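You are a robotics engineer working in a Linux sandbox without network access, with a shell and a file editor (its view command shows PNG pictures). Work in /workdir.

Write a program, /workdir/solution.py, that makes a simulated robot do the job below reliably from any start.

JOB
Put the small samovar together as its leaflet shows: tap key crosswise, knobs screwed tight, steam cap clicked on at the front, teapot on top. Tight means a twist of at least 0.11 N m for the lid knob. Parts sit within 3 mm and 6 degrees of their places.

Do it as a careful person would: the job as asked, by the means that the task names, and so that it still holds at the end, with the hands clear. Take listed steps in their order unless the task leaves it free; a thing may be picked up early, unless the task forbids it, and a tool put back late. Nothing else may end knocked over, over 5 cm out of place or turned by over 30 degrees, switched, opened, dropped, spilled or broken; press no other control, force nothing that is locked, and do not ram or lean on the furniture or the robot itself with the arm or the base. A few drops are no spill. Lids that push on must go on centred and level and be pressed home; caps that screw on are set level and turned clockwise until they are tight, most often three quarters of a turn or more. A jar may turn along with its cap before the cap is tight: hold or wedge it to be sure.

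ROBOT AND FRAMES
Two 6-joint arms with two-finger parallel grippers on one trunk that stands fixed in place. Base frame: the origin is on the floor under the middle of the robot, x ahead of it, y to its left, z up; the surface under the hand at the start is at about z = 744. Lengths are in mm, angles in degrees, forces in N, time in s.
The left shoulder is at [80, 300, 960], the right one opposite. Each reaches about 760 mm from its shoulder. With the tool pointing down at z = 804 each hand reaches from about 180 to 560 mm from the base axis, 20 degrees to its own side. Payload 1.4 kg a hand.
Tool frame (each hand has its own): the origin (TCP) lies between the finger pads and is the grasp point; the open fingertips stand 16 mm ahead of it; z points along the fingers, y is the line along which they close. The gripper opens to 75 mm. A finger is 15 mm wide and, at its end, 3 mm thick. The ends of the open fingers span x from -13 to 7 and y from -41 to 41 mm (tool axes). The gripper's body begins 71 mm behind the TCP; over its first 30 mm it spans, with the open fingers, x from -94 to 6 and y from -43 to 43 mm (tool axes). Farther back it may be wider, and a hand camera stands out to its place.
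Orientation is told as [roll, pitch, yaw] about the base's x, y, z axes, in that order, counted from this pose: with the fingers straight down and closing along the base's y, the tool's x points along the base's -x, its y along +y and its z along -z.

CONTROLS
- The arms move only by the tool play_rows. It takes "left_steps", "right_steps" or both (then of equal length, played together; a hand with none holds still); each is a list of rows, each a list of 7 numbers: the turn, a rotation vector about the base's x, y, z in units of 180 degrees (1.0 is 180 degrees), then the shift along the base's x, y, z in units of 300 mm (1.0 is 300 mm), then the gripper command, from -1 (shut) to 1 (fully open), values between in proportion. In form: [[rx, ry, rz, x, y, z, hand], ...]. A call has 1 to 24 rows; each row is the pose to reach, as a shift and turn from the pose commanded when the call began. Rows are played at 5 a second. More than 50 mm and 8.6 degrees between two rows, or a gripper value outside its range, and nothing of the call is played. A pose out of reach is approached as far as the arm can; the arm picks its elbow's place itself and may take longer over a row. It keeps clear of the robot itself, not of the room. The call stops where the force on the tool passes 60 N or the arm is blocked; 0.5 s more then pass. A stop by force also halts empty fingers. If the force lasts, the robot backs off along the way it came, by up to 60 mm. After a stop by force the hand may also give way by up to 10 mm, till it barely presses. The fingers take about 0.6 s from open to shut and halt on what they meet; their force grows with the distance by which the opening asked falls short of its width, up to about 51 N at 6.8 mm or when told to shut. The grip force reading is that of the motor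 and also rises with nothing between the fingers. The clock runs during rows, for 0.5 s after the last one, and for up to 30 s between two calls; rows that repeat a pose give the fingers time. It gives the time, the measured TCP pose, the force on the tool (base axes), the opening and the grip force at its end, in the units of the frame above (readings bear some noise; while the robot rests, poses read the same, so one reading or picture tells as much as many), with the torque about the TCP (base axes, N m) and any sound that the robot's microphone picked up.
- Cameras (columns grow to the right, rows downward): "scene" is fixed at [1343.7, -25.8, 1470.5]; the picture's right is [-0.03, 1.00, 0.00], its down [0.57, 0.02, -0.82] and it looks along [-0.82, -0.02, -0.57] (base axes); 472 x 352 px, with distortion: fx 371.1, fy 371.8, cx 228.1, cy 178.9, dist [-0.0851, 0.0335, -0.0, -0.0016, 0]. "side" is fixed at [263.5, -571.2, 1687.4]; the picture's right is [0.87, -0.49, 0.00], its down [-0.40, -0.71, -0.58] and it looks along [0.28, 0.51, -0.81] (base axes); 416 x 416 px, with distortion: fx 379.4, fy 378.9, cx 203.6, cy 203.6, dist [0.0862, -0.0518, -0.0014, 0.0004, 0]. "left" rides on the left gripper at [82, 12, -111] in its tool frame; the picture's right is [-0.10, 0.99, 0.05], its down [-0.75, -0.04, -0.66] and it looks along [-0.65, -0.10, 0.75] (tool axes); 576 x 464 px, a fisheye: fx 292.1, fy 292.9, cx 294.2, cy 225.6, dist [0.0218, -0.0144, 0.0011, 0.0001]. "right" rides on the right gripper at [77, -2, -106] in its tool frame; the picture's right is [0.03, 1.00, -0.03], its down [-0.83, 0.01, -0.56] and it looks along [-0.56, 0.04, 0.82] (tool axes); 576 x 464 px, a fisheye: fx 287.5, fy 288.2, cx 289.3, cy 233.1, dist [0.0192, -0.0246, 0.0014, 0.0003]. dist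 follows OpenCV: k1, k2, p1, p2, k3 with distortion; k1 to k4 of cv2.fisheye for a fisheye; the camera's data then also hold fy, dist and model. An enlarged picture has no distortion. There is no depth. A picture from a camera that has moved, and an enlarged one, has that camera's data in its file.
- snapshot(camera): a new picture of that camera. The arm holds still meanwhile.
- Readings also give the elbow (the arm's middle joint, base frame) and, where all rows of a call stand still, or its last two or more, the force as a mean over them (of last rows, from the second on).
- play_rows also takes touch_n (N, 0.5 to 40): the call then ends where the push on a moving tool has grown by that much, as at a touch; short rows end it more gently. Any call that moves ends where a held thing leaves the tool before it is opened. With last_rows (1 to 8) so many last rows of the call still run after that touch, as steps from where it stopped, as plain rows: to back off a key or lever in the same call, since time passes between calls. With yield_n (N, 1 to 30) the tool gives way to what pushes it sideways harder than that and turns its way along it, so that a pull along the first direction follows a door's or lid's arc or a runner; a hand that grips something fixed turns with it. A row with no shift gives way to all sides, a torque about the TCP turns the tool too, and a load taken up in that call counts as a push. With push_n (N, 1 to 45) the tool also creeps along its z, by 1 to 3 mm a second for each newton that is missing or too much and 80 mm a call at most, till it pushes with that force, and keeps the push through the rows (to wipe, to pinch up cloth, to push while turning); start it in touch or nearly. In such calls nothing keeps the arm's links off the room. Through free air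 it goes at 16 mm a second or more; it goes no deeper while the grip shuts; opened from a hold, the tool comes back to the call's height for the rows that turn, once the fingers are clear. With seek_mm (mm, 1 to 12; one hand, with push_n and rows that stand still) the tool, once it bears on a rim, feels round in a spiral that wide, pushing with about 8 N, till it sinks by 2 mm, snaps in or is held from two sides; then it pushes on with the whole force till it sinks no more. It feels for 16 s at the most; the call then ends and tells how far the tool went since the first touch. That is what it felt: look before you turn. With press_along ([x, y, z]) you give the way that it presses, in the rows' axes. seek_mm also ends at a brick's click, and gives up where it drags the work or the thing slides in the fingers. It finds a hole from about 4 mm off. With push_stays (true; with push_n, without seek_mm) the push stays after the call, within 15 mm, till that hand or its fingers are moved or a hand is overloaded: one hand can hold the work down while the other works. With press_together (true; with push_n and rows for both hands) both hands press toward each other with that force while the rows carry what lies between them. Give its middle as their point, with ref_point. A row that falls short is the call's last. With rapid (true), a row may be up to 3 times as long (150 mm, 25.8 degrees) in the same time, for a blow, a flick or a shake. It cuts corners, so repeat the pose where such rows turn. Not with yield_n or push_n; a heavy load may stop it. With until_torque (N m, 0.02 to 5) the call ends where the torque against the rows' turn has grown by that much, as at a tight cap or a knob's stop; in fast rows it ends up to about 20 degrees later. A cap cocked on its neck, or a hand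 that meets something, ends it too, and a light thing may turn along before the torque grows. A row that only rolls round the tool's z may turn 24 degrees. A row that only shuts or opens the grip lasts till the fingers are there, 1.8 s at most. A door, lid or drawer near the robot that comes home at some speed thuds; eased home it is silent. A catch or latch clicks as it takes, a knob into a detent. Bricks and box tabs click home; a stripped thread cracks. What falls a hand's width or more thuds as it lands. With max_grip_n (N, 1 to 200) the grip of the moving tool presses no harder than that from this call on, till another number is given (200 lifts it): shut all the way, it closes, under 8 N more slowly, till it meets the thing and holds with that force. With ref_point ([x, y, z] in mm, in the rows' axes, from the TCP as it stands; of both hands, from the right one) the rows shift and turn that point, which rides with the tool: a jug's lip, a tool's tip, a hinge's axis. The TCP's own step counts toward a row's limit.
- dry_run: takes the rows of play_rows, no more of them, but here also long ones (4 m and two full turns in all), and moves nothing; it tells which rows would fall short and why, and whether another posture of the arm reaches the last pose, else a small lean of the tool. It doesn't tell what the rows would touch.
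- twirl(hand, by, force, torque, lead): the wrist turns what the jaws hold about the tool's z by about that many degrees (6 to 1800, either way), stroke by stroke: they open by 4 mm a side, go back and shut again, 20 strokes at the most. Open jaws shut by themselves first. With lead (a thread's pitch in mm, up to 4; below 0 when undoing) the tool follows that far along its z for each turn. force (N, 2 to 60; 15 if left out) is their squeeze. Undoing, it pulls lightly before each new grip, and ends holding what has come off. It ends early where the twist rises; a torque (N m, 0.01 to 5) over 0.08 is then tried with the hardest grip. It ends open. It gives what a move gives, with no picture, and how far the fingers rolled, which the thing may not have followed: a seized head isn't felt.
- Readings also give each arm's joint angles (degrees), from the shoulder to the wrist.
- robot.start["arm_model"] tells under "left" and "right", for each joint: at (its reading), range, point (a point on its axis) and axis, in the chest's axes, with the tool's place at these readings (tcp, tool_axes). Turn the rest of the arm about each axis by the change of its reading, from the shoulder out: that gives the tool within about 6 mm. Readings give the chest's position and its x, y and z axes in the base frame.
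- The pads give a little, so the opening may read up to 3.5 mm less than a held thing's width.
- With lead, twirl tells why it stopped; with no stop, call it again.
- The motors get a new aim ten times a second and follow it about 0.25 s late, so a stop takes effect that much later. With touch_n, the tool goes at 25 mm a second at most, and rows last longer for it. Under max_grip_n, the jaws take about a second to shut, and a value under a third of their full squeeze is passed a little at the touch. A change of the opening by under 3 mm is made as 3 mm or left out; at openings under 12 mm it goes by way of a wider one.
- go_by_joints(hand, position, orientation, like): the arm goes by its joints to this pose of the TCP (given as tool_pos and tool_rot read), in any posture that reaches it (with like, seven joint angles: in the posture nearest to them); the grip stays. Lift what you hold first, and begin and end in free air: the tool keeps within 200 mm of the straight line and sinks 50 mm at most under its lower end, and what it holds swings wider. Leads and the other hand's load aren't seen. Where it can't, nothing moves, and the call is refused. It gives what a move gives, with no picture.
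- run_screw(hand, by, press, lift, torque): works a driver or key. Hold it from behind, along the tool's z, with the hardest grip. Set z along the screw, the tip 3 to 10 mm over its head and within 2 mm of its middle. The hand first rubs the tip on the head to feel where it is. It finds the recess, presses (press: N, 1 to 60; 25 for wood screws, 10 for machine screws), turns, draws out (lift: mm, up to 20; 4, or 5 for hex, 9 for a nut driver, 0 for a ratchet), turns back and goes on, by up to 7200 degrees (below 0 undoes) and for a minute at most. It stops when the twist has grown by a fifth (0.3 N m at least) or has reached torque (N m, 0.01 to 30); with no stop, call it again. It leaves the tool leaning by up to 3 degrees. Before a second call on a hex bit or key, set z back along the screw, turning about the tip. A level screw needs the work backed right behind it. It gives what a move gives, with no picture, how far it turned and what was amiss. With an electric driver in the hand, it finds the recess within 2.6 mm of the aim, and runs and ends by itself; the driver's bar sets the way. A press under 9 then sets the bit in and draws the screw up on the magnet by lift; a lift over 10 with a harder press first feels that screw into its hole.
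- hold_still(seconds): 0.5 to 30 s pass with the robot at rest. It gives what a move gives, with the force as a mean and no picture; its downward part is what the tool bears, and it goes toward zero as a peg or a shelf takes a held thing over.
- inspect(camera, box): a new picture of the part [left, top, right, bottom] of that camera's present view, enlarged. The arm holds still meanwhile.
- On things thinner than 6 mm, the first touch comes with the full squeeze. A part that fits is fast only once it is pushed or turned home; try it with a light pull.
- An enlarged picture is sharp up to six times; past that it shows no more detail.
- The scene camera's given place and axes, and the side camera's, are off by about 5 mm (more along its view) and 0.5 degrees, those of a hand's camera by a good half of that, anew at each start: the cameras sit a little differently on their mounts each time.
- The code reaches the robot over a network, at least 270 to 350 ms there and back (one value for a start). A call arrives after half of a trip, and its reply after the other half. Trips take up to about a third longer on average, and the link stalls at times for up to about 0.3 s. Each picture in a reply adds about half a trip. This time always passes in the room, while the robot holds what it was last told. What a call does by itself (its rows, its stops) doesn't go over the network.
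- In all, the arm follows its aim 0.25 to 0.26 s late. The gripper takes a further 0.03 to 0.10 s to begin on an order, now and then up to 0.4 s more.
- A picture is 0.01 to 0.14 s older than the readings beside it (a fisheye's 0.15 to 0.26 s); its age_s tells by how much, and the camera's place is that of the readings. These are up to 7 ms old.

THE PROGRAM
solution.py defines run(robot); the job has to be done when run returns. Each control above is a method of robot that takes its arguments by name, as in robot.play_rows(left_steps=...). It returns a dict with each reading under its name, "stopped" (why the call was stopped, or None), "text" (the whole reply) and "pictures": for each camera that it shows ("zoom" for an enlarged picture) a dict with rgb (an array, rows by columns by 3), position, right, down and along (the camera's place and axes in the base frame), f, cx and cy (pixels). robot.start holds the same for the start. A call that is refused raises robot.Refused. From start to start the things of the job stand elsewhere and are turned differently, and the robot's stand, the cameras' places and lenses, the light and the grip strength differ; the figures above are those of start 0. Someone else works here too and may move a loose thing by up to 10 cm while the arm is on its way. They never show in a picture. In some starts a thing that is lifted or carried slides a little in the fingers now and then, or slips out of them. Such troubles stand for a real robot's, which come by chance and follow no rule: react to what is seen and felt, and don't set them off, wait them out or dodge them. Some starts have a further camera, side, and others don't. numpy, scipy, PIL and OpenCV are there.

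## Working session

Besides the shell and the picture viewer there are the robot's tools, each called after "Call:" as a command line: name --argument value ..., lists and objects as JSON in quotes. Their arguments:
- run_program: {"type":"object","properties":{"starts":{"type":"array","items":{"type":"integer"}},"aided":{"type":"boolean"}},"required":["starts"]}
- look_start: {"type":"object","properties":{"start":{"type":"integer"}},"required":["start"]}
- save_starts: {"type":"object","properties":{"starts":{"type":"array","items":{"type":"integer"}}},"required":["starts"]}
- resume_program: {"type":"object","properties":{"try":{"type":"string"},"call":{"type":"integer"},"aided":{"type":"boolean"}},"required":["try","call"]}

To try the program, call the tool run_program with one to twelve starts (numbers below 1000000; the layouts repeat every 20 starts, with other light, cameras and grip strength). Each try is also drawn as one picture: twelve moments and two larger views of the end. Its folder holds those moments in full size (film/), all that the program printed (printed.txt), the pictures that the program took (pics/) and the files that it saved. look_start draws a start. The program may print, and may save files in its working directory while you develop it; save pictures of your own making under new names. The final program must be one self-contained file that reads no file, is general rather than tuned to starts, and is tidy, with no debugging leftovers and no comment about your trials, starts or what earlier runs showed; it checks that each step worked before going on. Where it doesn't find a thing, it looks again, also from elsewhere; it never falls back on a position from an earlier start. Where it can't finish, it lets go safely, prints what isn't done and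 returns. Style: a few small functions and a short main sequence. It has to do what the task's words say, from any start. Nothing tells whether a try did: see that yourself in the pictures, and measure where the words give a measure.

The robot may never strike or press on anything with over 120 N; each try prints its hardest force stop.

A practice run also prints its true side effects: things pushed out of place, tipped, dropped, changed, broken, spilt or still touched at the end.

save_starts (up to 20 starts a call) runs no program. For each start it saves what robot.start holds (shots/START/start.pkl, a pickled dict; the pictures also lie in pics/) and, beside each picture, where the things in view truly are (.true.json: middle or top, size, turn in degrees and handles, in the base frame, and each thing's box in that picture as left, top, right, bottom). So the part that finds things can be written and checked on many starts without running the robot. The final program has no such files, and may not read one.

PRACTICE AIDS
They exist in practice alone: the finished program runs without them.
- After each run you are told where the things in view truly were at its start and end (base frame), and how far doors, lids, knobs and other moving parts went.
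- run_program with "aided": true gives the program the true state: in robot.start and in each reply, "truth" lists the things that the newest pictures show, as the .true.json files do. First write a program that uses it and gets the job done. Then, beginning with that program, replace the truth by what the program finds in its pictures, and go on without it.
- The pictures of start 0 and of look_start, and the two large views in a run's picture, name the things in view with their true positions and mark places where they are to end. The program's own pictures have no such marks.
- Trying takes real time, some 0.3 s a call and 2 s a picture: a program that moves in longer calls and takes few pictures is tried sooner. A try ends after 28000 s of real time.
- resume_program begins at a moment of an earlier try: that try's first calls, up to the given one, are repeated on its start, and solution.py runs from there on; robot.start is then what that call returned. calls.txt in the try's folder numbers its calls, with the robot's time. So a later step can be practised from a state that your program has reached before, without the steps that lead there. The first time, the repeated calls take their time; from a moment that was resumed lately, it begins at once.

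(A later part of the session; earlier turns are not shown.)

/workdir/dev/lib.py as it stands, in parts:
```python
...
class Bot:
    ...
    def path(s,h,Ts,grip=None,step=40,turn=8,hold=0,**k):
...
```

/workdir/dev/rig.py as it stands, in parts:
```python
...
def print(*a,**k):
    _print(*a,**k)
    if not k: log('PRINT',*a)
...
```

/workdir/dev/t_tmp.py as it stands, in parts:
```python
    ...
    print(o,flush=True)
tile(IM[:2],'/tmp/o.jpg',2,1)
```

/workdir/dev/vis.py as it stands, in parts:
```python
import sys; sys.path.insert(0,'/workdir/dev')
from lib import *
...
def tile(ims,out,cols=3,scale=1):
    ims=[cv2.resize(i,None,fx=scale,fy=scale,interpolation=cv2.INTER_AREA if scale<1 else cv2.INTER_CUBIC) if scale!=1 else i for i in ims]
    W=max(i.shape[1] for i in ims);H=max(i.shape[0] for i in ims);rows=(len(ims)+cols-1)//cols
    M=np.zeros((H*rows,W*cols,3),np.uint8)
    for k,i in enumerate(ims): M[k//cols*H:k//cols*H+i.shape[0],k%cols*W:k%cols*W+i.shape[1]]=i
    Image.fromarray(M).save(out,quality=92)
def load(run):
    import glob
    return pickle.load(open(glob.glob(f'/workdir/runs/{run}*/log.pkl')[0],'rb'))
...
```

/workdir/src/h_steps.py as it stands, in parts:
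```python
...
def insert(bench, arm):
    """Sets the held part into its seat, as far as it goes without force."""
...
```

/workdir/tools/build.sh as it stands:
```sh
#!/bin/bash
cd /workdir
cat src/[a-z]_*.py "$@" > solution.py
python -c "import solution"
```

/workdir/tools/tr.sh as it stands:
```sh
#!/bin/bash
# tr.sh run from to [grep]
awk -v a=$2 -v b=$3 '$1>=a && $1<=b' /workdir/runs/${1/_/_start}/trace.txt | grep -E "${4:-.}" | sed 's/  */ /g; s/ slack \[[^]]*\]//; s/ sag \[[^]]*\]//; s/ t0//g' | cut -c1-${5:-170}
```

Call:
resume_program --try "037_start89" --call 51 --aided true

```text
start 89: the program ran to its end; ended at 471 s after 122 calls; force stops 0; side effects: none; picture: runs/039_start89/film.png
truly, at the start (base frame, mm): small samovar middle [391.0, -86.0, 830.0], turned 90.0 degrees; tap key middle [325.0, 96.0, 768.0], turned 100.0 degrees; small samovar lid middle [503.0, 169.0, 755.0], turned 69.0 degrees; samovar crown middle [404.0, -325.0, 758.0], turned -111.0 degrees; spotted teapot middle [276.0, -352.0, 769.0], turned -111.0 degrees; spotted teapot lid middle [396.0, -402.0, 754.0], turned -123.0 degrees; lid knob middle [348.0, 232.0, 751.0], turned -57.0 degrees; lid knob middle [334.0, 192.0, 757.0], turned -90.0 degrees; steam cap middle [221.0, -250.0, 749.0], turned 23.0 degrees; samovar lid board middle [424.0, 161.0, 745.0], turned -103.0 degrees; teapot board middle [296.0, -349.0, 736.0], turned -103.0 degrees
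truly, at the end (base frame, mm): small samovar middle [402.0, -159.0, 830.0], turned 48.0 degrees; tap key middle [454.0, -206.0, 825.0], turned 48.0 degrees; small samovar lid middle [503.0, 169.0, 755.0], turned 69.0 degrees; samovar crown middle [404.0, -325.0, 758.0], turned -111.0 degrees; spotted teapot middle [276.0, -352.0, 769.0], turned -111.0 degrees; spotted teapot lid middle [396.0, -402.0, 754.0], turned -123.0 degrees; lid knob middle [350.0, 233.0, 751.0], turned 31.0 degrees; lid knob middle [334.0, 192.0, 757.0], turned -90.0 degrees; steam cap middle [221.0, -250.0, 749.0], turned 23.0 degrees; orange t-shirt middle [300.0, -628.0, 762.0], its own corners (two of the hem, then the upper outer ends) [[287.0, -706.0, 732.0], [294.0, -634.0, 732.0], [407.0, -602.0, 731.0], [213.0, -664.0, 731.0]], the middle of its top edge [340.0, -551.0, 735.0], 21% lying open; teapot board middle [296.0, -349.0, 736.0], turned -103.0 degrees
/workdir/runs/037_start89/cp_051.pkl
tap key: no clear way for the arm
Not done: lid, lid knob 1, lid knob 2, steam cap, crown, teapot, teapot lid
```

```bash
cd /workdir; grep -c leant runs/038_start64/trace.txt; tools/tr.sh 039_89 0 400 'plan|PRINT|lower|MISFIT|leant' 170 | head -30
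```

```text
0
 60 lower l x2 left [-2.6 2.6 -3.8 0.7 0.9 -0.1] 3.8
 64 plan tap key right lean 35 w 6.0 cost 1.9 
 73 plan tap key left lean -100 w 11.8 cost 29.2 stopover
 91 lower l x3 left [-1.9 3.0 -0.8 0.9 0.4 0.1] 0.8
 95 plan tap key right lean -65 w 33.0 cost 20.7 
111 PRINT tap key: no clear way for the arm
143 lower r x7 left [0.6 0.1 -0.3 0.0 -0.0 -0.1] 0.3
151 MISFIT tap key [0.3 -0.1 0.1 -60.3] true 455 -205 825 y-12 / 403 -159 830 y48 / 403 -159 830 y48
151 plan_sweep tap key right lean 30 w 33 cost 0.4 
155 MISFIT tap key [0.5 0.8 0.1 -60.7] true 455 -205 825 y-12 / 403 -159 830 y48 / 403 -159 830 y48
172 MISFIT tap key [0.1 0.4 0.6 0.1] true 454 -206 825 y48 / 402 -159 830 y48 / 402 -159 830 y48
173 PRINT Not done: lid, lid knob 1, lid knob 2, steam cap, crown, teapot, teapot lid
```

Call:
resume_program --try "037_start75" --call 409 --aided true

```text
start 75: the program ran to its end; ended at 1684 s after 216 calls; force stops 0; side effects: none; picture: runs/040_start75/film.png
truly, at the start (base frame, mm): small samovar middle [435.0, 30.0, 848.0], turned -85.0 degrees; tap key middle [275.0, 298.0, 786.0], turned -109.0 degrees; small samovar lid middle [456.0, 344.0, 773.0], turned 109.0 degrees; samovar crown middle [498.0, -205.0, 776.0], turned -52.0 degrees; spotted teapot middle [387.0, -202.0, 787.0], turned -25.0 degrees; spotted teapot lid middle [304.0, -236.0, 772.0], turned 170.0 degrees; lid knob middle [274.0, 416.0, 775.0], turned -151.0 degrees; lid knob middle [283.0, 361.0, 775.0], turned -25.0 degrees; steam cap middle [303.0, -167.0, 767.0], turned 26.0 degrees; samovar lid board middle [380.0, 330.0, 763.0], turned -92.0 degrees; teapot board middle [412.0, -201.0, 754.0], turned -92.0 degrees; orange t-shirt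 middle [485.0, -494.0, 780.0], its own corners (two of the hem, then the upper outer ends) [[495.0, -572.0, 750.0], [482.0, -501.0, 750.0], [581.0, -438.0, 749.0], [412.0, -553.0, 749.0]], the middle of its top edge [503.0, -409.0, 753.0], 21% lying open; samovar leaflet middle [730.0, -116.0, 881.0], turned -74.0 degrees
truly, at the end (base frame, mm): small samovar middle [435.0, 31.0, 848.0], turned -86.0 degrees; tap key middle [366.0, 27.0, 843.0], turned -85.0 degrees; small samovar lid middle [469.0, 33.0, 909.0], turned -87.0 degrees; samovar crown middle [498.0, -205.0, 776.0], turned -52.0 degrees; spotted teapot middle [387.0, -202.0, 787.0], turned -25.0 degrees; spotted teapot lid middle [304.0, -236.0, 772.0], turned 170.0 degrees; lid knob middle [472.0, -20.0, 925.0], turned 18.0 degrees; lid knob middle [466.0, 86.0, 925.0], turned -13.0 degrees; steam cap middle [303.0, -167.0, 767.0], turned 26.0 degrees; orange t-shirt middle [485.0, -494.0, 780.0], its own corners (two of the hem, then the upper outer ends) [[495.0, -572.0, 750.0], [482.0, -501.0, 750.0], [581.0, -438.0, 749.0], [412.0, -553.0, 749.0]], the middle of its top edge [503.0, -409.0, 753.0], 21% lying open
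/workdir/runs/037_start75/cp_409.pkl
lid knob 2: it is not to be seen on its seat
Not done: steam cap, crown, teapot, teapot lid
```

```bash
cd /workdir; tools/tr.sh 040_75 0 900 'plan|PRINT|lower|MISFIT|leant|find lid|nearby|TIGHT' 170 | head -40
```

```text
412 plan_strokes lid knob 2 right lean 45 w 22.6 cost 8.0 60
416 PRINT lid knob 2: it is not to be seen on its seat
431 find lid knob 2 0.44 err[-1.9 -11.8 -5.6] yaw0 tilt0/0
431 plan lid knob 2 left lean 35 w 22.6 cost 1.9 
457 lower l x4 left [-0.1 0.4 0.4 0.1 -0.1 0.0] -0.4
463 plan_strokes lid knob 2 right lean 45 w 22.6 cost 5.2 90
467 MISFIT lid knob 2 [0.2 0.3 2.5 0.0] true 478 -18 928 y29 / 466 33 909 y-77 / 434 31 848 y-87
575 plan_hold samovar left lean 30 w 49.8 cost 3.6 
585 plan_strokes lid knob 2 right lean 45 w 22.6 cost 2.4 60
588 MISFIT lid knob 2 [0.2 0.3 -0.3 0.0] true 477 -20 925 y62 / 469 33 909 y-81 / 435 31 848 y-86
588 plan_strokes lid knob 2 right lean 45 w 22.6 cost 2.5 60
591 MISFIT lid knob 2 [0.4 0.4 -0.3 0.0] true 477 -20 925 y62 / 469 33 909 y-81 / 435 31 848 y-86
613 TIGHT lid knob 2 1106
615 MISFIT lid knob 2 [0.4 -0.0 -0.3 0.0] true 472 -20 925 y18 / 469 33 909 y-87 / 435 31 848 y-86
615 plan_turn lid right lean 40 w 49.0 cost 2.9 
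619 MISFIT lid [1.5 -0.5 0.1 -0.7] true 469 33 909 y-87 / 435 31 848 y-86 / 435 31 848 y-86
625 PRINT Not done: steam cap, crown, teapot, teapot lid
```

```bash
cd /workdir; tools/build.sh; wc solution.py; grep -n "open(\|pickle\|RIG" solution.py; python -m pyflakes solution.py 2>&1 | head; rm -rf /tmp/src_041; cp -r src /tmp/src_041; df -h /workdir | tail -1
```

```text
  2029  13102 100445 solution.py
python3.13: No module named pyflakes
/dev/vda        252G   11G   71G  13% /
```

Call:
run_program --starts '[100,101,102,103,104,105,106,107,108,109,110,111]'

```text
start 100: the program ran to its end; ended at 2105 s after 796 calls; force stops 0; side effects: none; picture: runs/041_start100/film.png
truly, at the start (base frame, mm): small samovar middle [527.0, -11.0, 843.0], turned -101.0 degrees; tap key middle [468.0, 226.0, 781.0], turned -64.0 degrees; small samovar lid middle [633.0, 226.0, 769.0], turned 46.0 degrees; samovar crown middle [596.0, -220.0, 772.0], turned 166.0 degrees; spotted teapot middle [445.0, -308.0, 783.0], turned 128.0 degrees; spotted teapot lid middle [536.0, -271.0, 768.0], turned 12.0 degrees; lid knob middle [537.0, 381.0, 764.0], turned 166.0 degrees; lid knob middle [503.0, 326.0, 764.0], turned 84.0 degrees; steam cap middle [367.0, -210.0, 762.0], turned 10.0 degrees; teapot board middle [466.0, -268.0, 750.0], turned -94.0 degrees; samovar lid board middle [570.0, 275.0, 759.0], turned -109.0 degrees; orange t-shirt middle [518.0, -563.0, 775.0], its own corners (two of the hem, then the upper outer ends) [[512.0, -642.0, 745.0], [514.0, -569.0, 745.0], [623.0, -529.0, 745.0], [434.0, -606.0, 745.0]], the middle of its top edge [553.0, -483.0, 749.0], 21% lying open
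truly, at the end (base frame, mm): small samovar middle [527.0, -10.0, 843.0], turned -100.0 degrees; tap key middle [459.0, 1.0, 838.0], turned -99.0 degrees; small samovar lid middle [559.0, -17.0, 905.0], turned -97.0 degrees; samovar crown middle [595.0, -273.0, 772.0], turned 177.0 degrees; spotted teapot middle [459.0, -263.0, 783.0], turned 105.0 degrees; spotted teapot lid middle [515.0, -280.0, 768.0], turned 7.0 degrees; lid knob middle [552.0, -70.0, 920.0], turned -172.0 degrees; lid knob middle [566.0, 36.0, 920.0], turned 146.0 degrees; steam cap middle [511.0, -11.0, 912.0], turned 24.0 degrees; orange t-shirt middle [518.0, -563.0, 775.0], its own corners (two of the hem, then the upper outer ends) [[512.0, -642.0, 745.0], [514.0, -569.0, 745.0], [623.0, -529.0, 745.0], [434.0, -606.0, 745.0]], the middle of its top edge [553.0, -483.0, 749.0], 21% lying open
steam cap: the right arm has stopped short: stopped in row 7 (right hand): the arm was blocked; the commanded pose is now the measured one
crown: the fingers have met something
crown: the fingers have met something
crown: the fingers have met something
crown: the fingers have met something
crown: the fingers have met something
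crown: the fingers have met something
crown: the fingers have met something
Giving up: the fingers have met something
Not done: crown, teapot, teapot lid

start 101: the program ran to its end; ended at 2359 s after 853 calls; force stops 3, the hardest at 60 N; side effects: none; picture: runs/041_start101/film.png
truly, at the start (base frame, mm): small samovar middle [479.0, 29.0, 839.0], turned 84.0 degrees; tap key middle [385.0, 172.0, 756.0], turned 29.0 degrees; small samovar lid middle [517.0, 345.0, 764.0], turned 98.0 degrees; samovar crown middle [589.0, -146.0, 767.0], turned -173.0 degrees; spotted teapot middle [533.0, -260.0, 778.0], turned -140.0 degrees; spotted teapot lid middle [429.0, -231.0, 763.0], turned 178.0 degrees; lid knob middle [295.0, 301.0, 759.0], turned 114.0 degrees; lid knob middle [315.0, 277.0, 759.0], turned 37.0 degrees; steam cap middle [443.0, -164.0, 757.0], turned -134.0 degrees; teapot board middle [539.0, -211.0, 745.0], turned -80.0 degrees; samovar lid board middle [405.0, 286.0, 754.0], turned -69.0 degrees; orange t-shirt middle [674.0, -487.0, 771.0], its own corners (two of the hem, then the upper outer ends) [[698.0, -563.0, 740.0], [672.0, -495.0, 740.0], [758.0, -415.0, 740.0], [613.0, -559.0, 740.0]], the middle of its top edge [675.0, -401.0, 744.0], 21% lying open
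truly, at the end (base frame, mm): small samovar middle [478.0, 29.0, 839.0], turned 86.0 degrees; tap key middle [547.0, 24.0, 834.0], turned -104.0 degrees; small samovar lid middle [446.0, 30.0, 900.0], turned 162.0 degrees; samovar crown middle [589.0, -146.0, 767.0], turned -173.0 degrees; spotted teapot middle [533.0, -260.0, 778.0], turned -140.0 degrees; spotted teapot lid middle [429.0, -231.0, 763.0], turned 178.0 degrees; lid knob middle [395.0, 46.0, 916.0], turned 98.0 degrees; lid knob middle [496.0, 14.0, 916.0], turned -126.0 degrees; steam cap middle [460.0, 76.0, 909.0], turned 129.0 degrees
tap key: the fingers have missed the tap key
steam cap: the left arm has stopped short: stopped in row 6 (left hand): the arm was blocked; the commanded pose is now the measured one
steam cap: the left arm has stopped short: stopped in row 3 (left hand): the force on the tool passed its limit at 60 N (the readings are from after the stop); the commanded pose is now the measured one
steam cap: the left arm has stopped short: stopped in row 6 (left hand): the force on the tool passed its limit at 60 N (the readings are from after the stop); the commanded pose is now the measured one
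steam cap: the fingers have met something
steam cap: the fingers have met something
steam cap: the fingers have met something
steam cap: the left arm has stopped short: stopped in row 15 (left hand): the force on the tool passed its limit at 60 N (the readings are from after the stop); the commanded pose is now the measured one
Giving up: the left arm has stopped short: stopped in row 15 (left hand): the force on the tool passed its limit at 60 N (the readings are from after the stop); the commanded pose is now the measured one
Not done: steam cap, crown, teapot, teapot lid

start 102: the program ran to its end; ended at 2576 s after 937 calls; force stops 0; side effects: none; picture: runs/041_start102/film.png
truly, at the start (base frame, mm): small samovar middle [538.0, -183.0, 837.0], turned -94.0 degrees; tap key middle [432.0, 34.0, 776.0], turned -173.0 degrees; small samovar lid middle [601.0, 61.0, 762.0], turned 92.0 degrees; samovar crown middle [558.0, -480.0, 765.0], turned 6.0 degrees; spotted teapot middle [432.0, -441.0, 776.0], turned -127.0 degrees; spotted teapot lid middle [508.0, -549.0, 761.0], turned -64.0 degrees; lid knob middle [431.0, 145.0, 764.0], turned -124.0 degrees; lid knob middle [403.0, 108.0, 764.0], turned 156.0 degrees; steam cap middle [433.0, -336.0, 756.0], turned -106.0 degrees; teapot board middle [473.0, -452.0, 743.0], turned -129.0 degrees; samovar lid board middle [524.0, 75.0, 752.0], turned -99.0 degrees; orange t-shirt middle [471.0, -739.0, 769.0], its own corners (two of the hem, then the upper outer ends) [[465.0, -818.0, 739.0], [466.0, -745.0, 739.0], [575.0, -703.0, 739.0], [387.0, -783.0, 739.0]], the middle of its top edge [504.0, -659.0, 742.0], 21% lying open
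truly, at the end (base frame, mm): small samovar middle [597.0, -204.0, 837.0], turned -97.0 degrees; tap key middle [528.0, -196.0, 832.0], turned 81.0 degrees; small samovar lid middle [628.0, -207.0, 899.0], turned -96.0 degrees; samovar crown middle [628.0, -207.0, 934.0], turned 7.0 degrees; spotted teapot middle [627.0, -207.0, 975.0], turned -96.0 degrees; spotted teapot lid middle [629.0, -207.0, 1013.0], turned -24.0 degrees; lid knob middle [634.0, -155.0, 914.0], turned -138.0 degrees; lid knob middle [622.0, -260.0, 914.0], turned 113.0 degrees; steam cap middle [580.0, -202.0, 906.0], turned -96.0 degrees; orange t-shirt middle [471.0, -739.0, 769.0], its own corners (two of the hem, then the upper outer ends) [[465.0, -818.0, 739.0], [466.0, -745.0, 739.0], [575.0, -703.0, 739.0], [387.0, -783.0, 739.0]], the middle of its top edge [504.0, -659.0, 742.0], 21% lying open
The samovar is put together.

start 103: the program ran to its end; ended at 2271 s after 822 calls; force stops 0; side effects: none; picture: runs/041_start103/film.png
truly, at the start (base frame, mm): small samovar middle [460.0, 107.0, 837.0], turned -90.0 degrees; tap key middle [342.0, 247.0, 775.0], turned 42.0 degrees; small samovar lid middle [443.0, 376.0, 762.0], turned 47.0 degrees; samovar crown middle [597.0, -61.0, 765.0], turned -136.0 degrees; spotted teapot middle [470.0, -164.0, 776.0], turned -134.0 degrees; spotted teapot lid middle [567.0, -158.0, 761.0], turned -170.0 degrees; lid knob middle [254.0, 389.0, 758.0], turned -162.0 degrees; lid knob middle [323.0, 341.0, 764.0], turned -162.0 degrees; steam cap middle [387.0, -127.0, 756.0], turned -36.0 degrees; teapot board middle [490.0, -147.0, 743.0], turned -79.0 degrees; orange t-shirt middle [613.0, -417.0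, 769.0], its own corners (two of the hem, then the upper outer ends) [[632.0, -494.0, 739.0], [610.0, -424.0, 739.0], [701.0, -351.0, 739.0], [547.0, -485.0, 739.0]], the middle of its top edge [620.0, -330.0, 742.0], 21% lying open; samovar lid board middle [395.0, 349.0, 752.0], turned -81.0 degrees
truly, at the end (base frame, mm): small samovar middle [466.0, 108.0, 837.0], turned -89.0 degrees; tap key middle [397.0, 107.0, 832.0], turned 91.0 degrees; small samovar lid middle [497.0, 109.0, 899.0], turned -89.0 degrees; samovar crown middle [498.0, 108.0, 934.0], turned -101.0 degrees; spotted teapot middle [498.0, 108.0, 975.0], turned -90.0 degrees; spotted teapot lid middle [499.0, 109.0, 1013.0], turned -155.0 degrees; lid knob middle [497.0, 162.0, 914.0], turned 149.0 degrees; lid knob middle [498.0, 56.0, 914.0], turned 146.0 degrees; steam cap middle [449.0, 108.0, 906.0], turned 3.0 degrees
The samovar is put together.

start 104: the program ran to its end; ended at 1858 s after 728 calls; force stops 0; side effects: none; picture: runs/041_start104/film.png
truly, at the start (base frame, mm): small samovar middle [412.0, -231.0, 832.0], turned -101.0 degrees; tap key middle [315.0, 17.0, 772.0], turned -110.0 degrees; small samovar lid middle [461.0, 8.0, 758.0], turned -74.0 degrees; samovar crown middle [395.0, -425.0, 761.0], turned -163.0 degrees; spotted teapot middle [237.0, -468.0, 772.0], turned -39.0 degrees; spotted teapot lid middle [337.0, -542.0, 757.0], turned -96.0 degrees; lid knob middle [341.0, 126.0, 753.0], turned -49.0 degrees; lid knob middle [308.0, 65.0, 753.0], turned 78.0 degrees; steam cap middle [193.0, -379.0, 751.0], turned -151.0 degrees; teapot board middle [272.0, -463.0, 739.0], turned -108.0 degrees; samovar lid board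 middle [412.0, 47.0, 748.0], turned -106.0 degrees
truly, at the end (base frame, mm): small samovar middle [412.0, -231.0, 832.0], turned -100.0 degrees; tap key middle [344.0, -218.0, 828.0], turned -100.0 degrees; small samovar lid middle [444.0, -237.0, 894.0], turned -100.0 degrees; samovar crown middle [444.0, -237.0, 929.0], turned -132.0 degrees; spotted teapot middle [444.0, -237.0, 971.0], turned -100.0 degrees; spotted teapot lid middle [444.0, -236.0, 1009.0], turned -47.0 degrees; lid knob middle [454.0, -184.0, 910.0], turned -10.0 degrees; lid knob middle [435.0, -289.0, 910.0], turned 145.0 degrees; steam cap middle [397.0, -228.0, 902.0], turned -22.0 degrees; orange t-shirt middle [275.0, -757.0, 765.0], its own corners (two of the hem, then the upper outer ends) [[259.0, -835.0, 734.0], [269.0, -763.0, 734.0], [383.0, -735.0, 734.0], [186.0, -790.0, 734.0]], the middle of its top edge [318.0, -682.0, 738.0], 21% lying open; teapot board middle [273.0, -463.0, 739.0], turned -109.0 degrees
lid knob 2: it is not where it was
The samovar is put together.

start 105: the program ran to its end; ended at 2257 s after 863 calls; force stops 0; side effects: none; picture: runs/041_start105/film.png
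truly, at the start (base frame, mm): small samovar middle [511.0, -179.0, 837.0], turned -110.0 degrees; tap key middle [424.0, 63.0, 775.0], turned 172.0 degrees; small samovar lid middle [613.0, 40.0, 762.0], turned 92.0 degrees; samovar crown middle [545.0, -407.0, 765.0], turned 28.0 degrees; spotted teapot middle [452.0, -474.0, 776.0], turned -153.0 degrees; spotted teapot lid middle [602.0, -491.0, 761.0], turned -68.0 degrees; lid knob middle [450.0, 208.0, 763.0], turned 65.0 degrees; lid knob middle [435.0, 175.0, 763.0], turned 28.0 degrees; steam cap middle [371.0, -385.0, 755.0], turned -57.0 degrees; teapot board middle [480.0, -432.0, 743.0], turned -91.0 degrees; samovar lid board middle [531.0, 103.0, 752.0], turned -116.0 degrees
truly, at the end (base frame, mm): small samovar middle [508.0, -180.0, 837.0], turned -106.0 degrees; tap key middle [441.0, -161.0, 832.0], turned 74.0 degrees; small samovar lid middle [540.0, -190.0, 898.0], turned -106.0 degrees; samovar crown middle [540.0, -190.0, 933.0], turned 54.0 degrees; spotted teapot middle [541.0, -190.0, 975.0], turned -106.0 degrees; spotted teapot lid middle [541.0, -190.0, 1013.0], turned -35.0 degrees; lid knob middle [555.0, -139.0, 914.0], turned 21.0 degrees; lid knob middle [525.0, -241.0, 914.0], turned -1.0 degrees; steam cap middle [494.0, -176.0, 906.0], turned -22.0 degrees; orange t-shirt middle [510.0, -731.0, 769.0], its own corners (two of the hem, then the upper outer ends) [[505.0, -811.0, 738.0], [505.0, -738.0, 738.0], [613.0, -694.0, 738.0], [427.0, -777.0, 738.0]], the middle of its top edge [541.0, -651.0, 742.0], 21% lying open; teapot board middle [480.0, -432.0, 743.0], turned -91.0 degrees
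The samovar is put together.

start 106: the program ran to its end; ended at 1843 s after 685 calls; force stops 0; side effects: none; picture: runs/041_start106/film.png
truly, at the start (base frame, mm): small samovar middle [374.0, -15.0, 839.0], turned -76.0 degrees; tap key middle [267.0, 134.0, 768.0], turned -122.0 degrees; small samovar lid middle [431.0, 219.0, 764.0], turned -124.0 degrees; samovar crown middle [484.0, -321.0, 767.0], turned 33.0 degrees; spotted teapot middle [383.0, -265.0, 778.0], turned 28.0 degrees; spotted teapot lid middle [260.0, -286.0, 763.0], turned 178.0 degrees; lid knob middle [279.0, 307.0, 766.0], turned -146.0 degrees; lid knob middle [289.0, 241.0, 760.0], turned -81.0 degrees; steam cap middle [310.0, -227.0, 758.0], turned 56.0 degrees; teapot board middle [392.0, -264.0, 745.0], turned -89.0 degrees; samovar lid board middle [355.0, 246.0, 754.0], turned -94.0 degrees
truly, at the end (base frame, mm): small samovar middle [375.0, -15.0, 839.0], turned -76.0 degrees; tap key middle [308.0, -31.0, 834.0], turned -77.0 degrees; small samovar lid middle [407.0, -6.0, 900.0], turned -77.0 degrees; samovar crown middle [406.0, -7.0, 935.0], turned 74.0 degrees; spotted teapot middle [405.0, -6.0, 977.0], turned -77.0 degrees; spotted teapot lid middle [406.0, -6.0, 1015.0], turned -155.0 degrees; lid knob middle [419.0, -58.0, 916.0], turned -168.0 degrees; lid knob middle [395.0, 45.0, 916.0], turned 132.0 degrees; steam cap middle [360.0, -17.0, 908.0], turned 41.0 degrees; orange t-shirt middle [465.0, -557.0, 771.0], its own corners (two of the hem, then the upper outer ends) [[474.0, -636.0, 741.0], [461.0, -564.0, 740.0], [560.0, -502.0, 740.0], [391.0, -616.0, 740.0]], the middle of its top edge [482.0, -472.0, 744.0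], 21% lying open
The samovar is put together.

start 107: the program ran to its end; ended at 1891 s after 706 calls; force stops 0; side effects: none; picture: runs/041_start107/film.png
truly, at the start (base frame, mm): small samovar middle [367.0, -39.0, 843.0], turned -79.0 degrees; tap key middle [324.0, 175.0, 781.0], turned 24.0 degrees; small samovar lid middle [478.0, 247.0, 768.0], turned -15.0 degrees; samovar crown middle [479.0, -227.0, 771.0], turned -111.0 degrees; spotted teapot middle [355.0, -268.0, 782.0], turned -103.0 degrees; spotted teapot lid middle [498.0, -299.0, 767.0], turned -90.0 degrees; lid knob middle [329.0, 312.0, 764.0], turned -44.0 degrees; lid knob middle [308.0, 262.0, 770.0], turned 151.0 degrees; steam cap middle [317.0, -190.0, 762.0], turned 83.0 degrees; teapot board middle [389.0, -263.0, 749.0], turned -89.0 degrees; orange t-shirt middle [453.0, -548.0, 775.0], its own corners (two of the hem, then the upper outer ends) [[460.0, -627.0, 745.0], [450.0, -556.0, 744.0], [551.0, -497.0, 744.0], [378.0, -605.0, 744.0]], the middle of its top edge [474.0, -464.0, 748.0], 21% lying open; samovar lid board middle [393.0, 258.0, 758.0], turned -89.0 degrees; samovar leaflet middle [728.0, -192.0, 876.0], turned -102.0 degrees
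truly, at the end (base frame, mm): small samovar middle [367.0, -37.0, 843.0], turned -79.0 degrees; tap key middle [299.0, -51.0, 838.0], turned -78.0 degrees; small samovar lid middle [398.0, -31.0, 904.0], turned -80.0 degrees; samovar crown middle [399.0, -30.0, 939.0], turned -73.0 degrees; spotted teapot middle [398.0, -29.0, 981.0], turned -79.0 degrees; spotted teapot lid middle [397.0, -28.0, 1019.0], turned -51.0 degrees; lid knob middle [407.0, -84.0, 920.0], turned -173.0 degrees; lid knob middle [389.0, 21.0, 920.0], turned 152.0 degrees; steam cap middle [351.0, -39.0, 912.0], turned 72.0 degrees; orange t-shirt middle [453.0, -548.0, 775.0], its own corners (two of the hem, then the upper outer ends) [[460.0, -627.0, 745.0], [450.0, -556.0, 744.0], [551.0, -497.0, 744.0], [378.0, -605.0, 744.0]], the middle of its top edge [474.0, -464.0, 748.0], 21% lying open
The samovar is put together.

start 108: the program ran to its end; ended at 2227 s after 820 calls; force stops 0; side effects: none; picture: runs/041_start108/film.png
truly, at the start (base frame, mm): small samovar middle [459.0, -144.0, 830.0], turned -79.0 degrees; tap key middle [332.0, 97.0, 768.0], turned 34.0 degrees; small samovar lid middle [500.0, 194.0, 755.0], turned 166.0 degrees; samovar crown middle [500.0, -348.0, 758.0], turned -93.0 degrees; spotted teapot middle [376.0, -357.0, 769.0], turned 16.0 degrees; spotted teapot lid middle [497.0, -424.0, 754.0], turned 83.0 degrees; lid knob middle [364.0, 253.0, 757.0], turned 129.0 degrees; lid knob middle [358.0, 165.0, 751.0], turned 8.0 degrees; steam cap middle [328.0, -279.0, 749.0], turned -76.0 degrees; samovar lid board middle [439.0, 178.0, 745.0], turned -94.0 degrees; orange t-shirt middle [410.0, -655.0, 762.0], its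 own corners (two of the hem, then the upper outer ends) [[406.0, -734.0, 732.0], [405.0, -662.0, 732.0], [514.0, -618.0, 731.0], [327.0, -701.0, 731.0]], the middle of its top edge [442.0, -575.0, 735.0], 21% lying open; teapot board middle [379.0, -358.0, 736.0], turned -107.0 degrees
truly, at the end (base frame, mm): small samovar middle [459.0, -143.0, 830.0], turned -79.0 degrees; tap key middle [391.0, -156.0, 825.0], turned -79.0 degrees; small samovar lid middle [491.0, -136.0, 891.0], turned -80.0 degrees; samovar crown middle [489.0, -138.0, 926.0], turned -58.0 degrees; spotted teapot middle [489.0, -138.0, 968.0], turned -81.0 degrees; spotted teapot lid middle [488.0, -137.0, 1006.0], turned 115.0 degrees; lid knob middle [500.0, -189.0, 907.0], turned 89.0 degrees; lid knob middle [482.0, -84.0, 907.0], turned 124.0 degrees; steam cap middle [444.0, -144.0, 899.0], turned -68.0 degrees; orange t-shirt middle [410.0, -655.0, 762.0], its own corners (two of the hem, then the upper outer ends) [[406.0, -734.0, 732.0], [405.0, -662.0, 732.0], [514.0, -618.0, 731.0], [327.0, -701.0, 731.0]], the middle of its top edge [442.0, -575.0, 735.0], 21% lying open; teapot board middle [380.0, -358.0, 736.0], turned -107.0 degrees
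The samovar is put together.

start 109: the program ran to its end; ended at 2063 s after 748 calls; force stops 0; side effects: none; picture: runs/041_start109/film.png
truly, at the start (base frame, mm): small samovar middle [391.0, -86.0, 830.0], turned 90.0 degrees; tap key middle [325.0, 96.0, 768.0], turned 100.0 degrees; small samovar lid middle [503.0, 169.0, 755.0], turned 69.0 degrees; samovar crown middle [404.0, -325.0, 758.0], turned -111.0 degrees; spotted teapot middle [276.0, -352.0, 769.0], turned -111.0 degrees; spotted teapot lid middle [396.0, -402.0, 754.0], turned -123.0 degrees; lid knob middle [348.0, 232.0, 751.0], turned -57.0 degrees; lid knob middle [334.0, 192.0, 757.0], turned -90.0 degrees; steam cap middle [221.0, -250.0, 749.0], turned 23.0 degrees; teapot board middle [296.0, -349.0, 736.0], turned -103.0 degrees; samovar lid board middle [424.0, 161.0, 745.0], turned -103.0 degrees
truly, at the end (base frame, mm): small samovar middle [391.0, -85.0, 830.0], turned 89.0 degrees; tap key middle [461.0, -86.0, 825.0], turned 90.0 degrees; small samovar lid middle [358.0, -84.0, 891.0], turned 88.0 degrees; samovar crown middle [358.0, -84.0, 926.0], turned -70.0 degrees; spotted teapot middle [357.0, -82.0, 968.0], turned 87.0 degrees; spotted teapot lid middle [357.0, -82.0, 1006.0], turned -65.0 degrees; lid knob middle [356.0, -137.0, 907.0], turned 166.0 degrees; lid knob middle [359.0, -31.0, 907.0], turned -91.0 degrees; steam cap middle [406.0, -86.0, 899.0], turned -58.0 degrees; orange t-shirt middle [300.0, -628.0, 762.0], its own corners (two of the hem, then the upper outer ends) [[287.0, -706.0, 732.0], [294.0, -634.0, 732.0], [407.0, -602.0, 731.0], [213.0, -664.0, 731.0]], the middle of its top edge [340.0, -551.0, 735.0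], 21% lying open; teapot board middle [296.0, -349.0, 736.0], turned -103.0 degrees
The samovar is put together.

start 110: the program ran to its end; ended at 2389 s after 878 calls; force stops 1, the hardest at 60 N; side effects: none; picture: runs/041_start110/film.png
truly, at the start (base frame, mm): small samovar middle [492.0, 29.0, 837.0], turned -108.0 degrees; tap key middle [383.0, 254.0, 776.0], turned 68.0 degrees; small samovar lid middle [579.0, 259.0, 763.0], turned 62.0 degrees; samovar crown middle [498.0, -242.0, 766.0], turned 140.0 degrees; spotted teapot middle [408.0, -214.0, 777.0], turned 96.0 degrees; spotted teapot lid middle [361.0, -340.0, 762.0], turned 100.0 degrees; lid knob middle [362.0, 374.0, 758.0], turned 28.0 degrees; lid knob middle [366.0, 298.0, 758.0], turned 4.0 degrees; steam cap middle [314.0, -214.0, 756.0], turned -171.0 degrees; teapot board middle [429.0, -254.0, 744.0], turned -80.0 degrees; orange t-shirt middle [506.0, -504.0, 770.0], its own corners (two of the hem, then the upper outer ends) [[509.0, -584.0, 739.0], [502.0, -511.0, 739.0], [606.0, -458.0, 739.0], [428.0, -557.0, 739.0]], the middle of its top edge [531.0, -421.0, 743.0], 21% lying open; samovar lid board middle [478.0, 287.0, 753.0], turned -90.0 degrees; samovar leaflet middle [757.0, -105.0, 871.0], turned -92.0 degrees
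truly, at the end (base frame, mm): small samovar middle [484.0, -35.0, 837.0], turned -112.0 degrees; tap key middle [419.0, -9.0, 833.0], turned 72.0 degrees; small samovar lid middle [514.0, -48.0, 899.0], turned -113.0 degrees; samovar crown middle [513.0, -48.0, 934.0], turned 158.0 degrees; spotted teapot middle [514.0, -48.0, 976.0], turned -112.0 degrees; spotted teapot lid middle [512.0, -48.0, 1014.0], turned 167.0 degrees; lid knob middle [494.0, -97.0, 915.0], turned 90.0 degrees; lid knob middle [535.0, 1.0, 915.0], turned 67.0 degrees; steam cap middle [470.0, -29.0, 907.0], turned -151.0 degrees; orange t-shirt middle [506.0, -504.0, 770.0], its own corners (two of the hem, then the upper outer ends) [[509.0, -584.0, 739.0], [502.0, -511.0, 739.0], [606.0, -458.0, 739.0], [428.0, -557.0, 739.0]], the middle of its top edge [531.0, -421.0, 743.0], 21% lying open
tap key: it has slipped out of the fingers
lid knob 2: it has slipped out of the fingers
lid knob 2: the fingers have met something
steam cap: the right arm has stopped short: stopped in row 5 (right hand): the force on the tool passed its limit at 60 N (the readings are from after the stop); the commanded pose is now the measured one
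The samovar is put together.

start 111: the program ran to its end; ended at 1934 s after 721 calls; force stops 0; side effects: none; picture: runs/041_start111/film.png
truly, at the start (base frame, mm): small samovar middle [499.0, -144.0, 843.0], turned -106.0 degrees; tap key middle [377.0, 41.0, 781.0], turned 44.0 degrees; small samovar lid middle [544.0, 117.0, 768.0], turned -157.0 degrees; samovar crown middle [494.0, -345.0, 771.0], turned -59.0 degrees; spotted teapot middle [410.0, -407.0, 782.0], turned -92.0 degrees; spotted teapot lid middle [539.0, -448.0, 767.0], turned 148.0 degrees; lid knob middle [370.0, 199.0, 770.0], turned 131.0 degrees; lid knob middle [386.0, 136.0, 770.0], turned 93.0 degrees; steam cap middle [355.0, -326.0, 762.0], turned 34.0 degrees; teapot board middle [435.0, -395.0, 749.0], turned -86.0 degrees; samovar lid board middle [462.0, 102.0, 758.0], turned -103.0 degrees
truly, at the end (base frame, mm): small samovar middle [500.0, -143.0, 843.0], turned -108.0 degrees; tap key middle [434.0, -121.0, 838.0], turned 70.0 degrees; small samovar lid middle [530.0, -153.0, 904.0], turned -108.0 degrees; samovar crown middle [530.0, -153.0, 939.0], turned -31.0 degrees; spotted teapot middle [531.0, -152.0, 981.0], turned -108.0 degrees; spotted teapot lid middle [531.0, -152.0, 1019.0], turned -175.0 degrees; lid knob middle [547.0, -102.0, 920.0], turned 103.0 degrees; lid knob middle [514.0, -203.0, 920.0], turned 54.0 degrees; steam cap middle [485.0, -138.0, 912.0], turned 44.0 degrees; orange t-shirt middle [516.0, -670.0, 775.0], its own corners (two of the hem, then the upper outer ends) [[520.0, -749.0, 745.0], [512.0, -677.0, 745.0], [616.0, -622.0, 744.0], [439.0, -724.0, 744.0]], the middle of its top edge [540.0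, -587.0, 748.0], 21% lying open; teapot board middle [435.0, -395.0, 749.0], turned -86.0 degrees
The samovar is put together.
```

```bash
cd /workdir; ls runs/041_start100; ls runs/041_start100/pics | tail -150 | grep png | tr '\n' ' '; cat $(ls runs/041_start100/pics/*.json | tail -1) | head -c 700; cat dev/vis.py | grep -A12 "def tile"
```

```text
calls.txt
film
film.png
pics
printed.txt
solution.py
709_zoom.png 710_zoom.png 711_zoom.png 714_zoom.png 715_zoom.png 719_zoom.png 720_zoom.png 723_zoom.png 727_zoom.png 734_zoom.png 735_zoom.png 736_zoom.png 737_zoom.png 738_zoom.png 739_zoom.png 740_zoom.png 741_zoom.png 742_zoom.png 744_zoom.png 749_zoom.png 756_zoom.png 757_zoom.png 758_zoom.png 759_zoom.png 760_zoom.png 761_zoom.png 762_zoom.png 763_zoom.png 764_zoom.png 766_zoom.png 771_zoom.png 778_zoom.png 779_zoom.png 780_zoom.png 781_zoom.png 782_zoom.png 783_zoom.png 784_zoom.png 785_zoom.png 786_zoom.png 788_zoom.png 793_zoom.png 800_zoom.png 801_zoom.png 802_zoom.png 803_zoom.png 804_zoom.png 805_zoom.png 806_zoom.png 807_zoom.png 808_zoom.png 810_zoom.png 814_zoom.png 821_zoom.png 822_zoom.png 823_zoom.png 824_zoom.png 825_zoom.png 826_zoom.png 827_zoom.png 828_zoom.png 829_zoom.png 831_zoom.png 835_zoom.png 843_zoom.png 844_zoom.png 845_zoom.png 846_zoom.png 847_zoom.png 848_zoom.png 849_zoom.png 850_zoom.png 851_zoom.png 853_zoom.png 857_zoom.png {"position": [445.0, -365.0, 791.4], "right": [-0.5954, 0.7986, -0.0872], "down": [0.0795, 0.1666, 0.9828], "along": [0.7994, 0.5783, -0.1626], "f": 1057.4, "cx": 361.3, "cy": 214.0, "age_s": 0.211}def tile(ims,out,cols=3,scale=1):
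    ims=[cv2.resize(i,None,fx=scale,fy=scale,interpolation=cv2.INTER_AREA if scale<1 else cv2.INTER_CUBIC) if scale!=1 else i for i in ims]
    W=max(i.shape[1] for i in ims);H=max(i.shape[0] for i in ims);rows=(len(ims)+cols-1)//cols
    M=np.zeros((H*rows,W*cols,3),np.uint8)
    for k,i in enumerate(ims): M[k//cols*H:k//cols*H+i.shape[0],k%cols*W:k%cols*W+i.shape[1]]=i
    Image.fromarray(M).save(out,quality=92)
def load(run):
    import glob
    return pickle.load(open(glob.glob(f'/workdir/runs/{run}*/log.pkl')[0],'rb'))
def toolT(e,h): return pose(tool_R(e['st'][h+'_tool_rot']),e['st'][h+'_tool_pos'])
```

View /workdir/runs/041_start100/film.png

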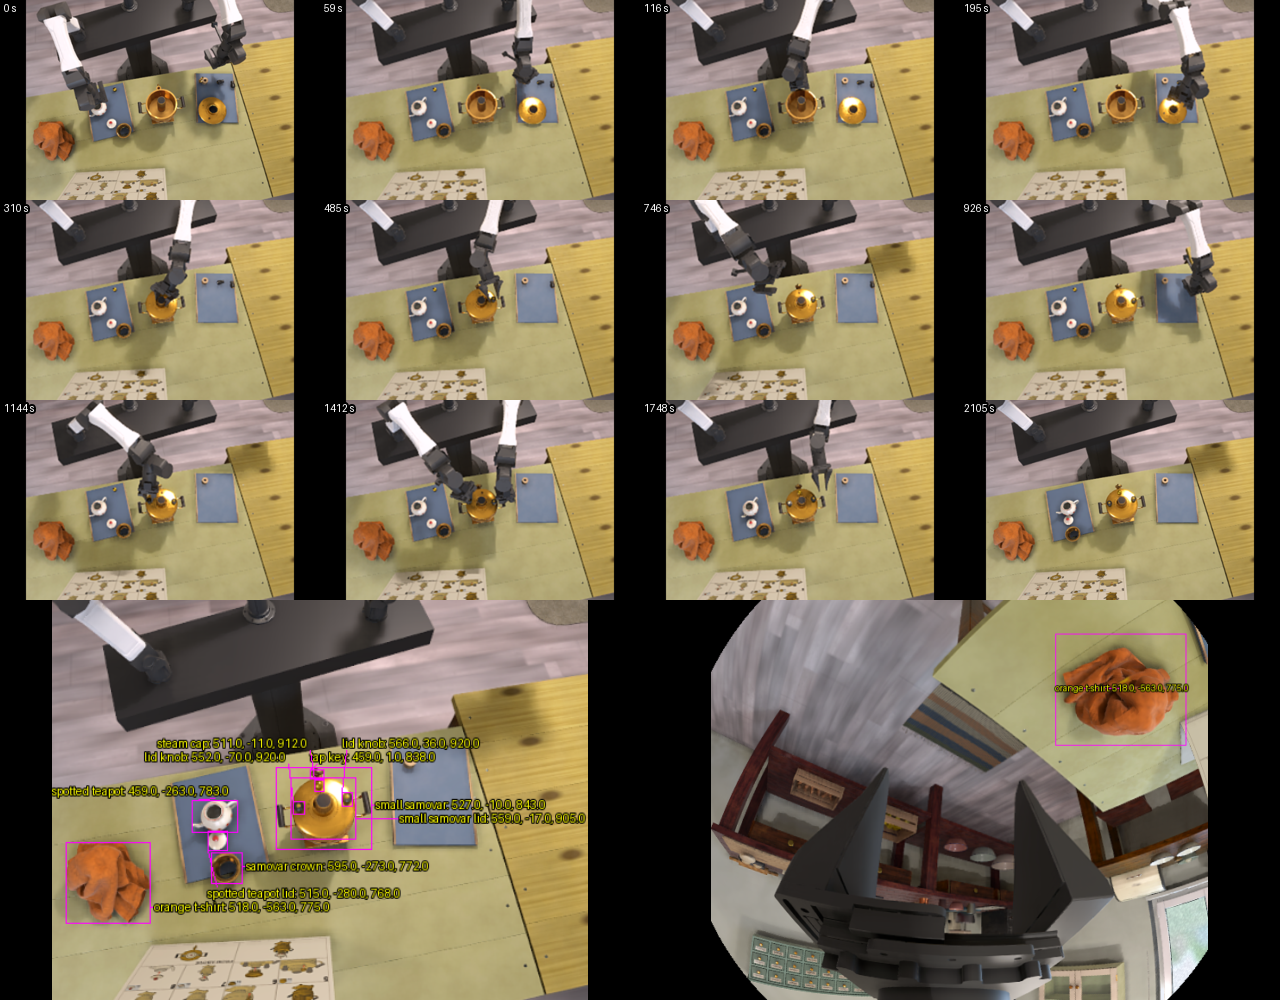

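```bash
cd /workdir; cat > tools/pp.py <<'EOF'
"""pp.py [sSIZE] run:n,n : the program's own pictures of a plain run"""
import sys,cv2,json,numpy as np
sys.path.insert(0,'/workdir/dev')
from vis import tile
ims=[]; size=400
for a in sys.argv[1:]:
    if a[0]=='s': size=int(a[1:]); continue
    run,ns=a.split(':')
    for n in ns.split(','):
        p=f'/workdir/runs/{run.replace("_","_start")}/pics/{int(n):03d}_zoom'; im=cv2.imread(p+'.png')[...,::-1]; j=json.load(open(p+'.json'))
        k=size/max(im.shape[:2]); im=cv2.resize(im,None,fx=k,fy=k,interpolation=cv2.INTER_AREA)
        if j['down'][2]>0: im=im[::-1,::-1]
        im=im.copy(); cv2.putText(im,n,(4,16),0,.55,(255,255,0),2); ims.append(im); print(n,j['position'],np.round(j['along'],2),np.round(j['down'],2))
tile(ims,'/tmp/o.jpg',min(1600//size,len(ims)),1)
EOF
python tools/pp.py s400 041_100:723,727,744,749,766,771,853,857
```

```text
723 [403.6, -194.8, 843.2] [ 0.98 -0.08 -0.19] [0.2  0.04 0.98]
727 [429.9, -206.3, 804.5] [ 0.97 -0.08 -0.23] [0.24 0.06 0.97]
744 [415.6, -171.8, 843.1] [ 0.94 -0.29 -0.19] [0.2  0.   0.98]
749 [439.7, -182.6, 805.7] [ 0.93 -0.29 -0.23] [ 0.24 -0.    0.97]
766 [434.4, -376.0, 817.4] [ 0.73  0.68 -0.02] [-0.04  0.08  1.  ]
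771 [461.2, -354.8, 789.6] [ 0.73  0.69 -0.01] [-0.05  0.07  1.  ]
853 [422.5, -377.7, 828.7] [ 0.81  0.58 -0.11] [0.04 0.13 0.99]
857 [445.0, -365.0, 791.4] [ 0.8   0.58 -0.16] [0.08 0.17 0.98]
```

View /tmp/o.jpg

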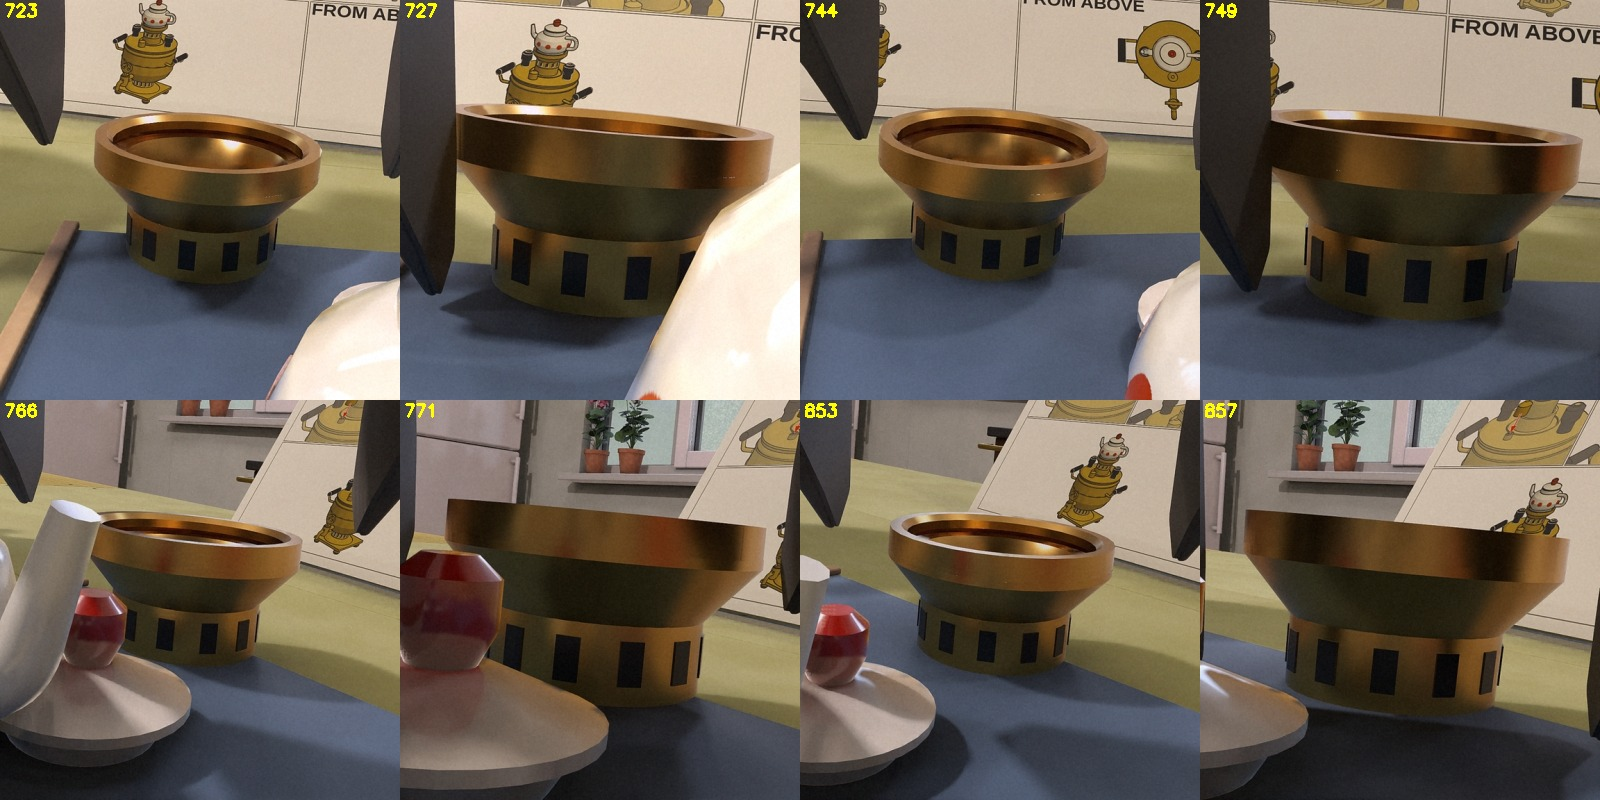

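```bash
cd /workdir; grep -E "^(700|709|720|723|727|744|766) " runs/041_start100/calls.txt; ls runs/041_start101/pics | grep png | sed 's/_zoom.png//' | tr '\n' ' ' | cut -c 400-; ls runs/041_start101/film
```

```text
700 1882.8 s play_rows
709 1905.1 s play_rows
720 1925.3 s inspect
723 1933.6 s inspect
727 1941.0 s inspect
744 1980.8 s inspect
766 2029.3 s play_rows
2 311 320 329 337 347 357 365 374 388 391 397 398 400 401 404 428 429 437 440 447 449 450 451 453 454 455 469 470 473 482 492 500 508 517 525 533 542 554 557 564 565 568 588 589 592 593 595 596 600 612 613 622 625 630 632 633 634 636 637 638 657 660 667 668 671 703 704 705 706 707 708 709 710 711 714 717 723 724 734 735 736 737 738 739 740 741 742 744 747 754 755 759 783 784 785 786 787 788 789 790 791 793 796 803 804 809 823 824 825 826 827 828 829 830 831 834 838 846 847 848 849 850 851 852 853 854 857 860 868 869 873 891 892 893 894 895 896 897 898 899 901 904 910 911 
00_0s.png
01_59s.png
02_117s.png
03_216s.png
04_349s.png
05_546s.png
06_790s.png
07_974s.png
08_1200s.png
09_1564s.png
10_1925s.png
11_2359s.png
```

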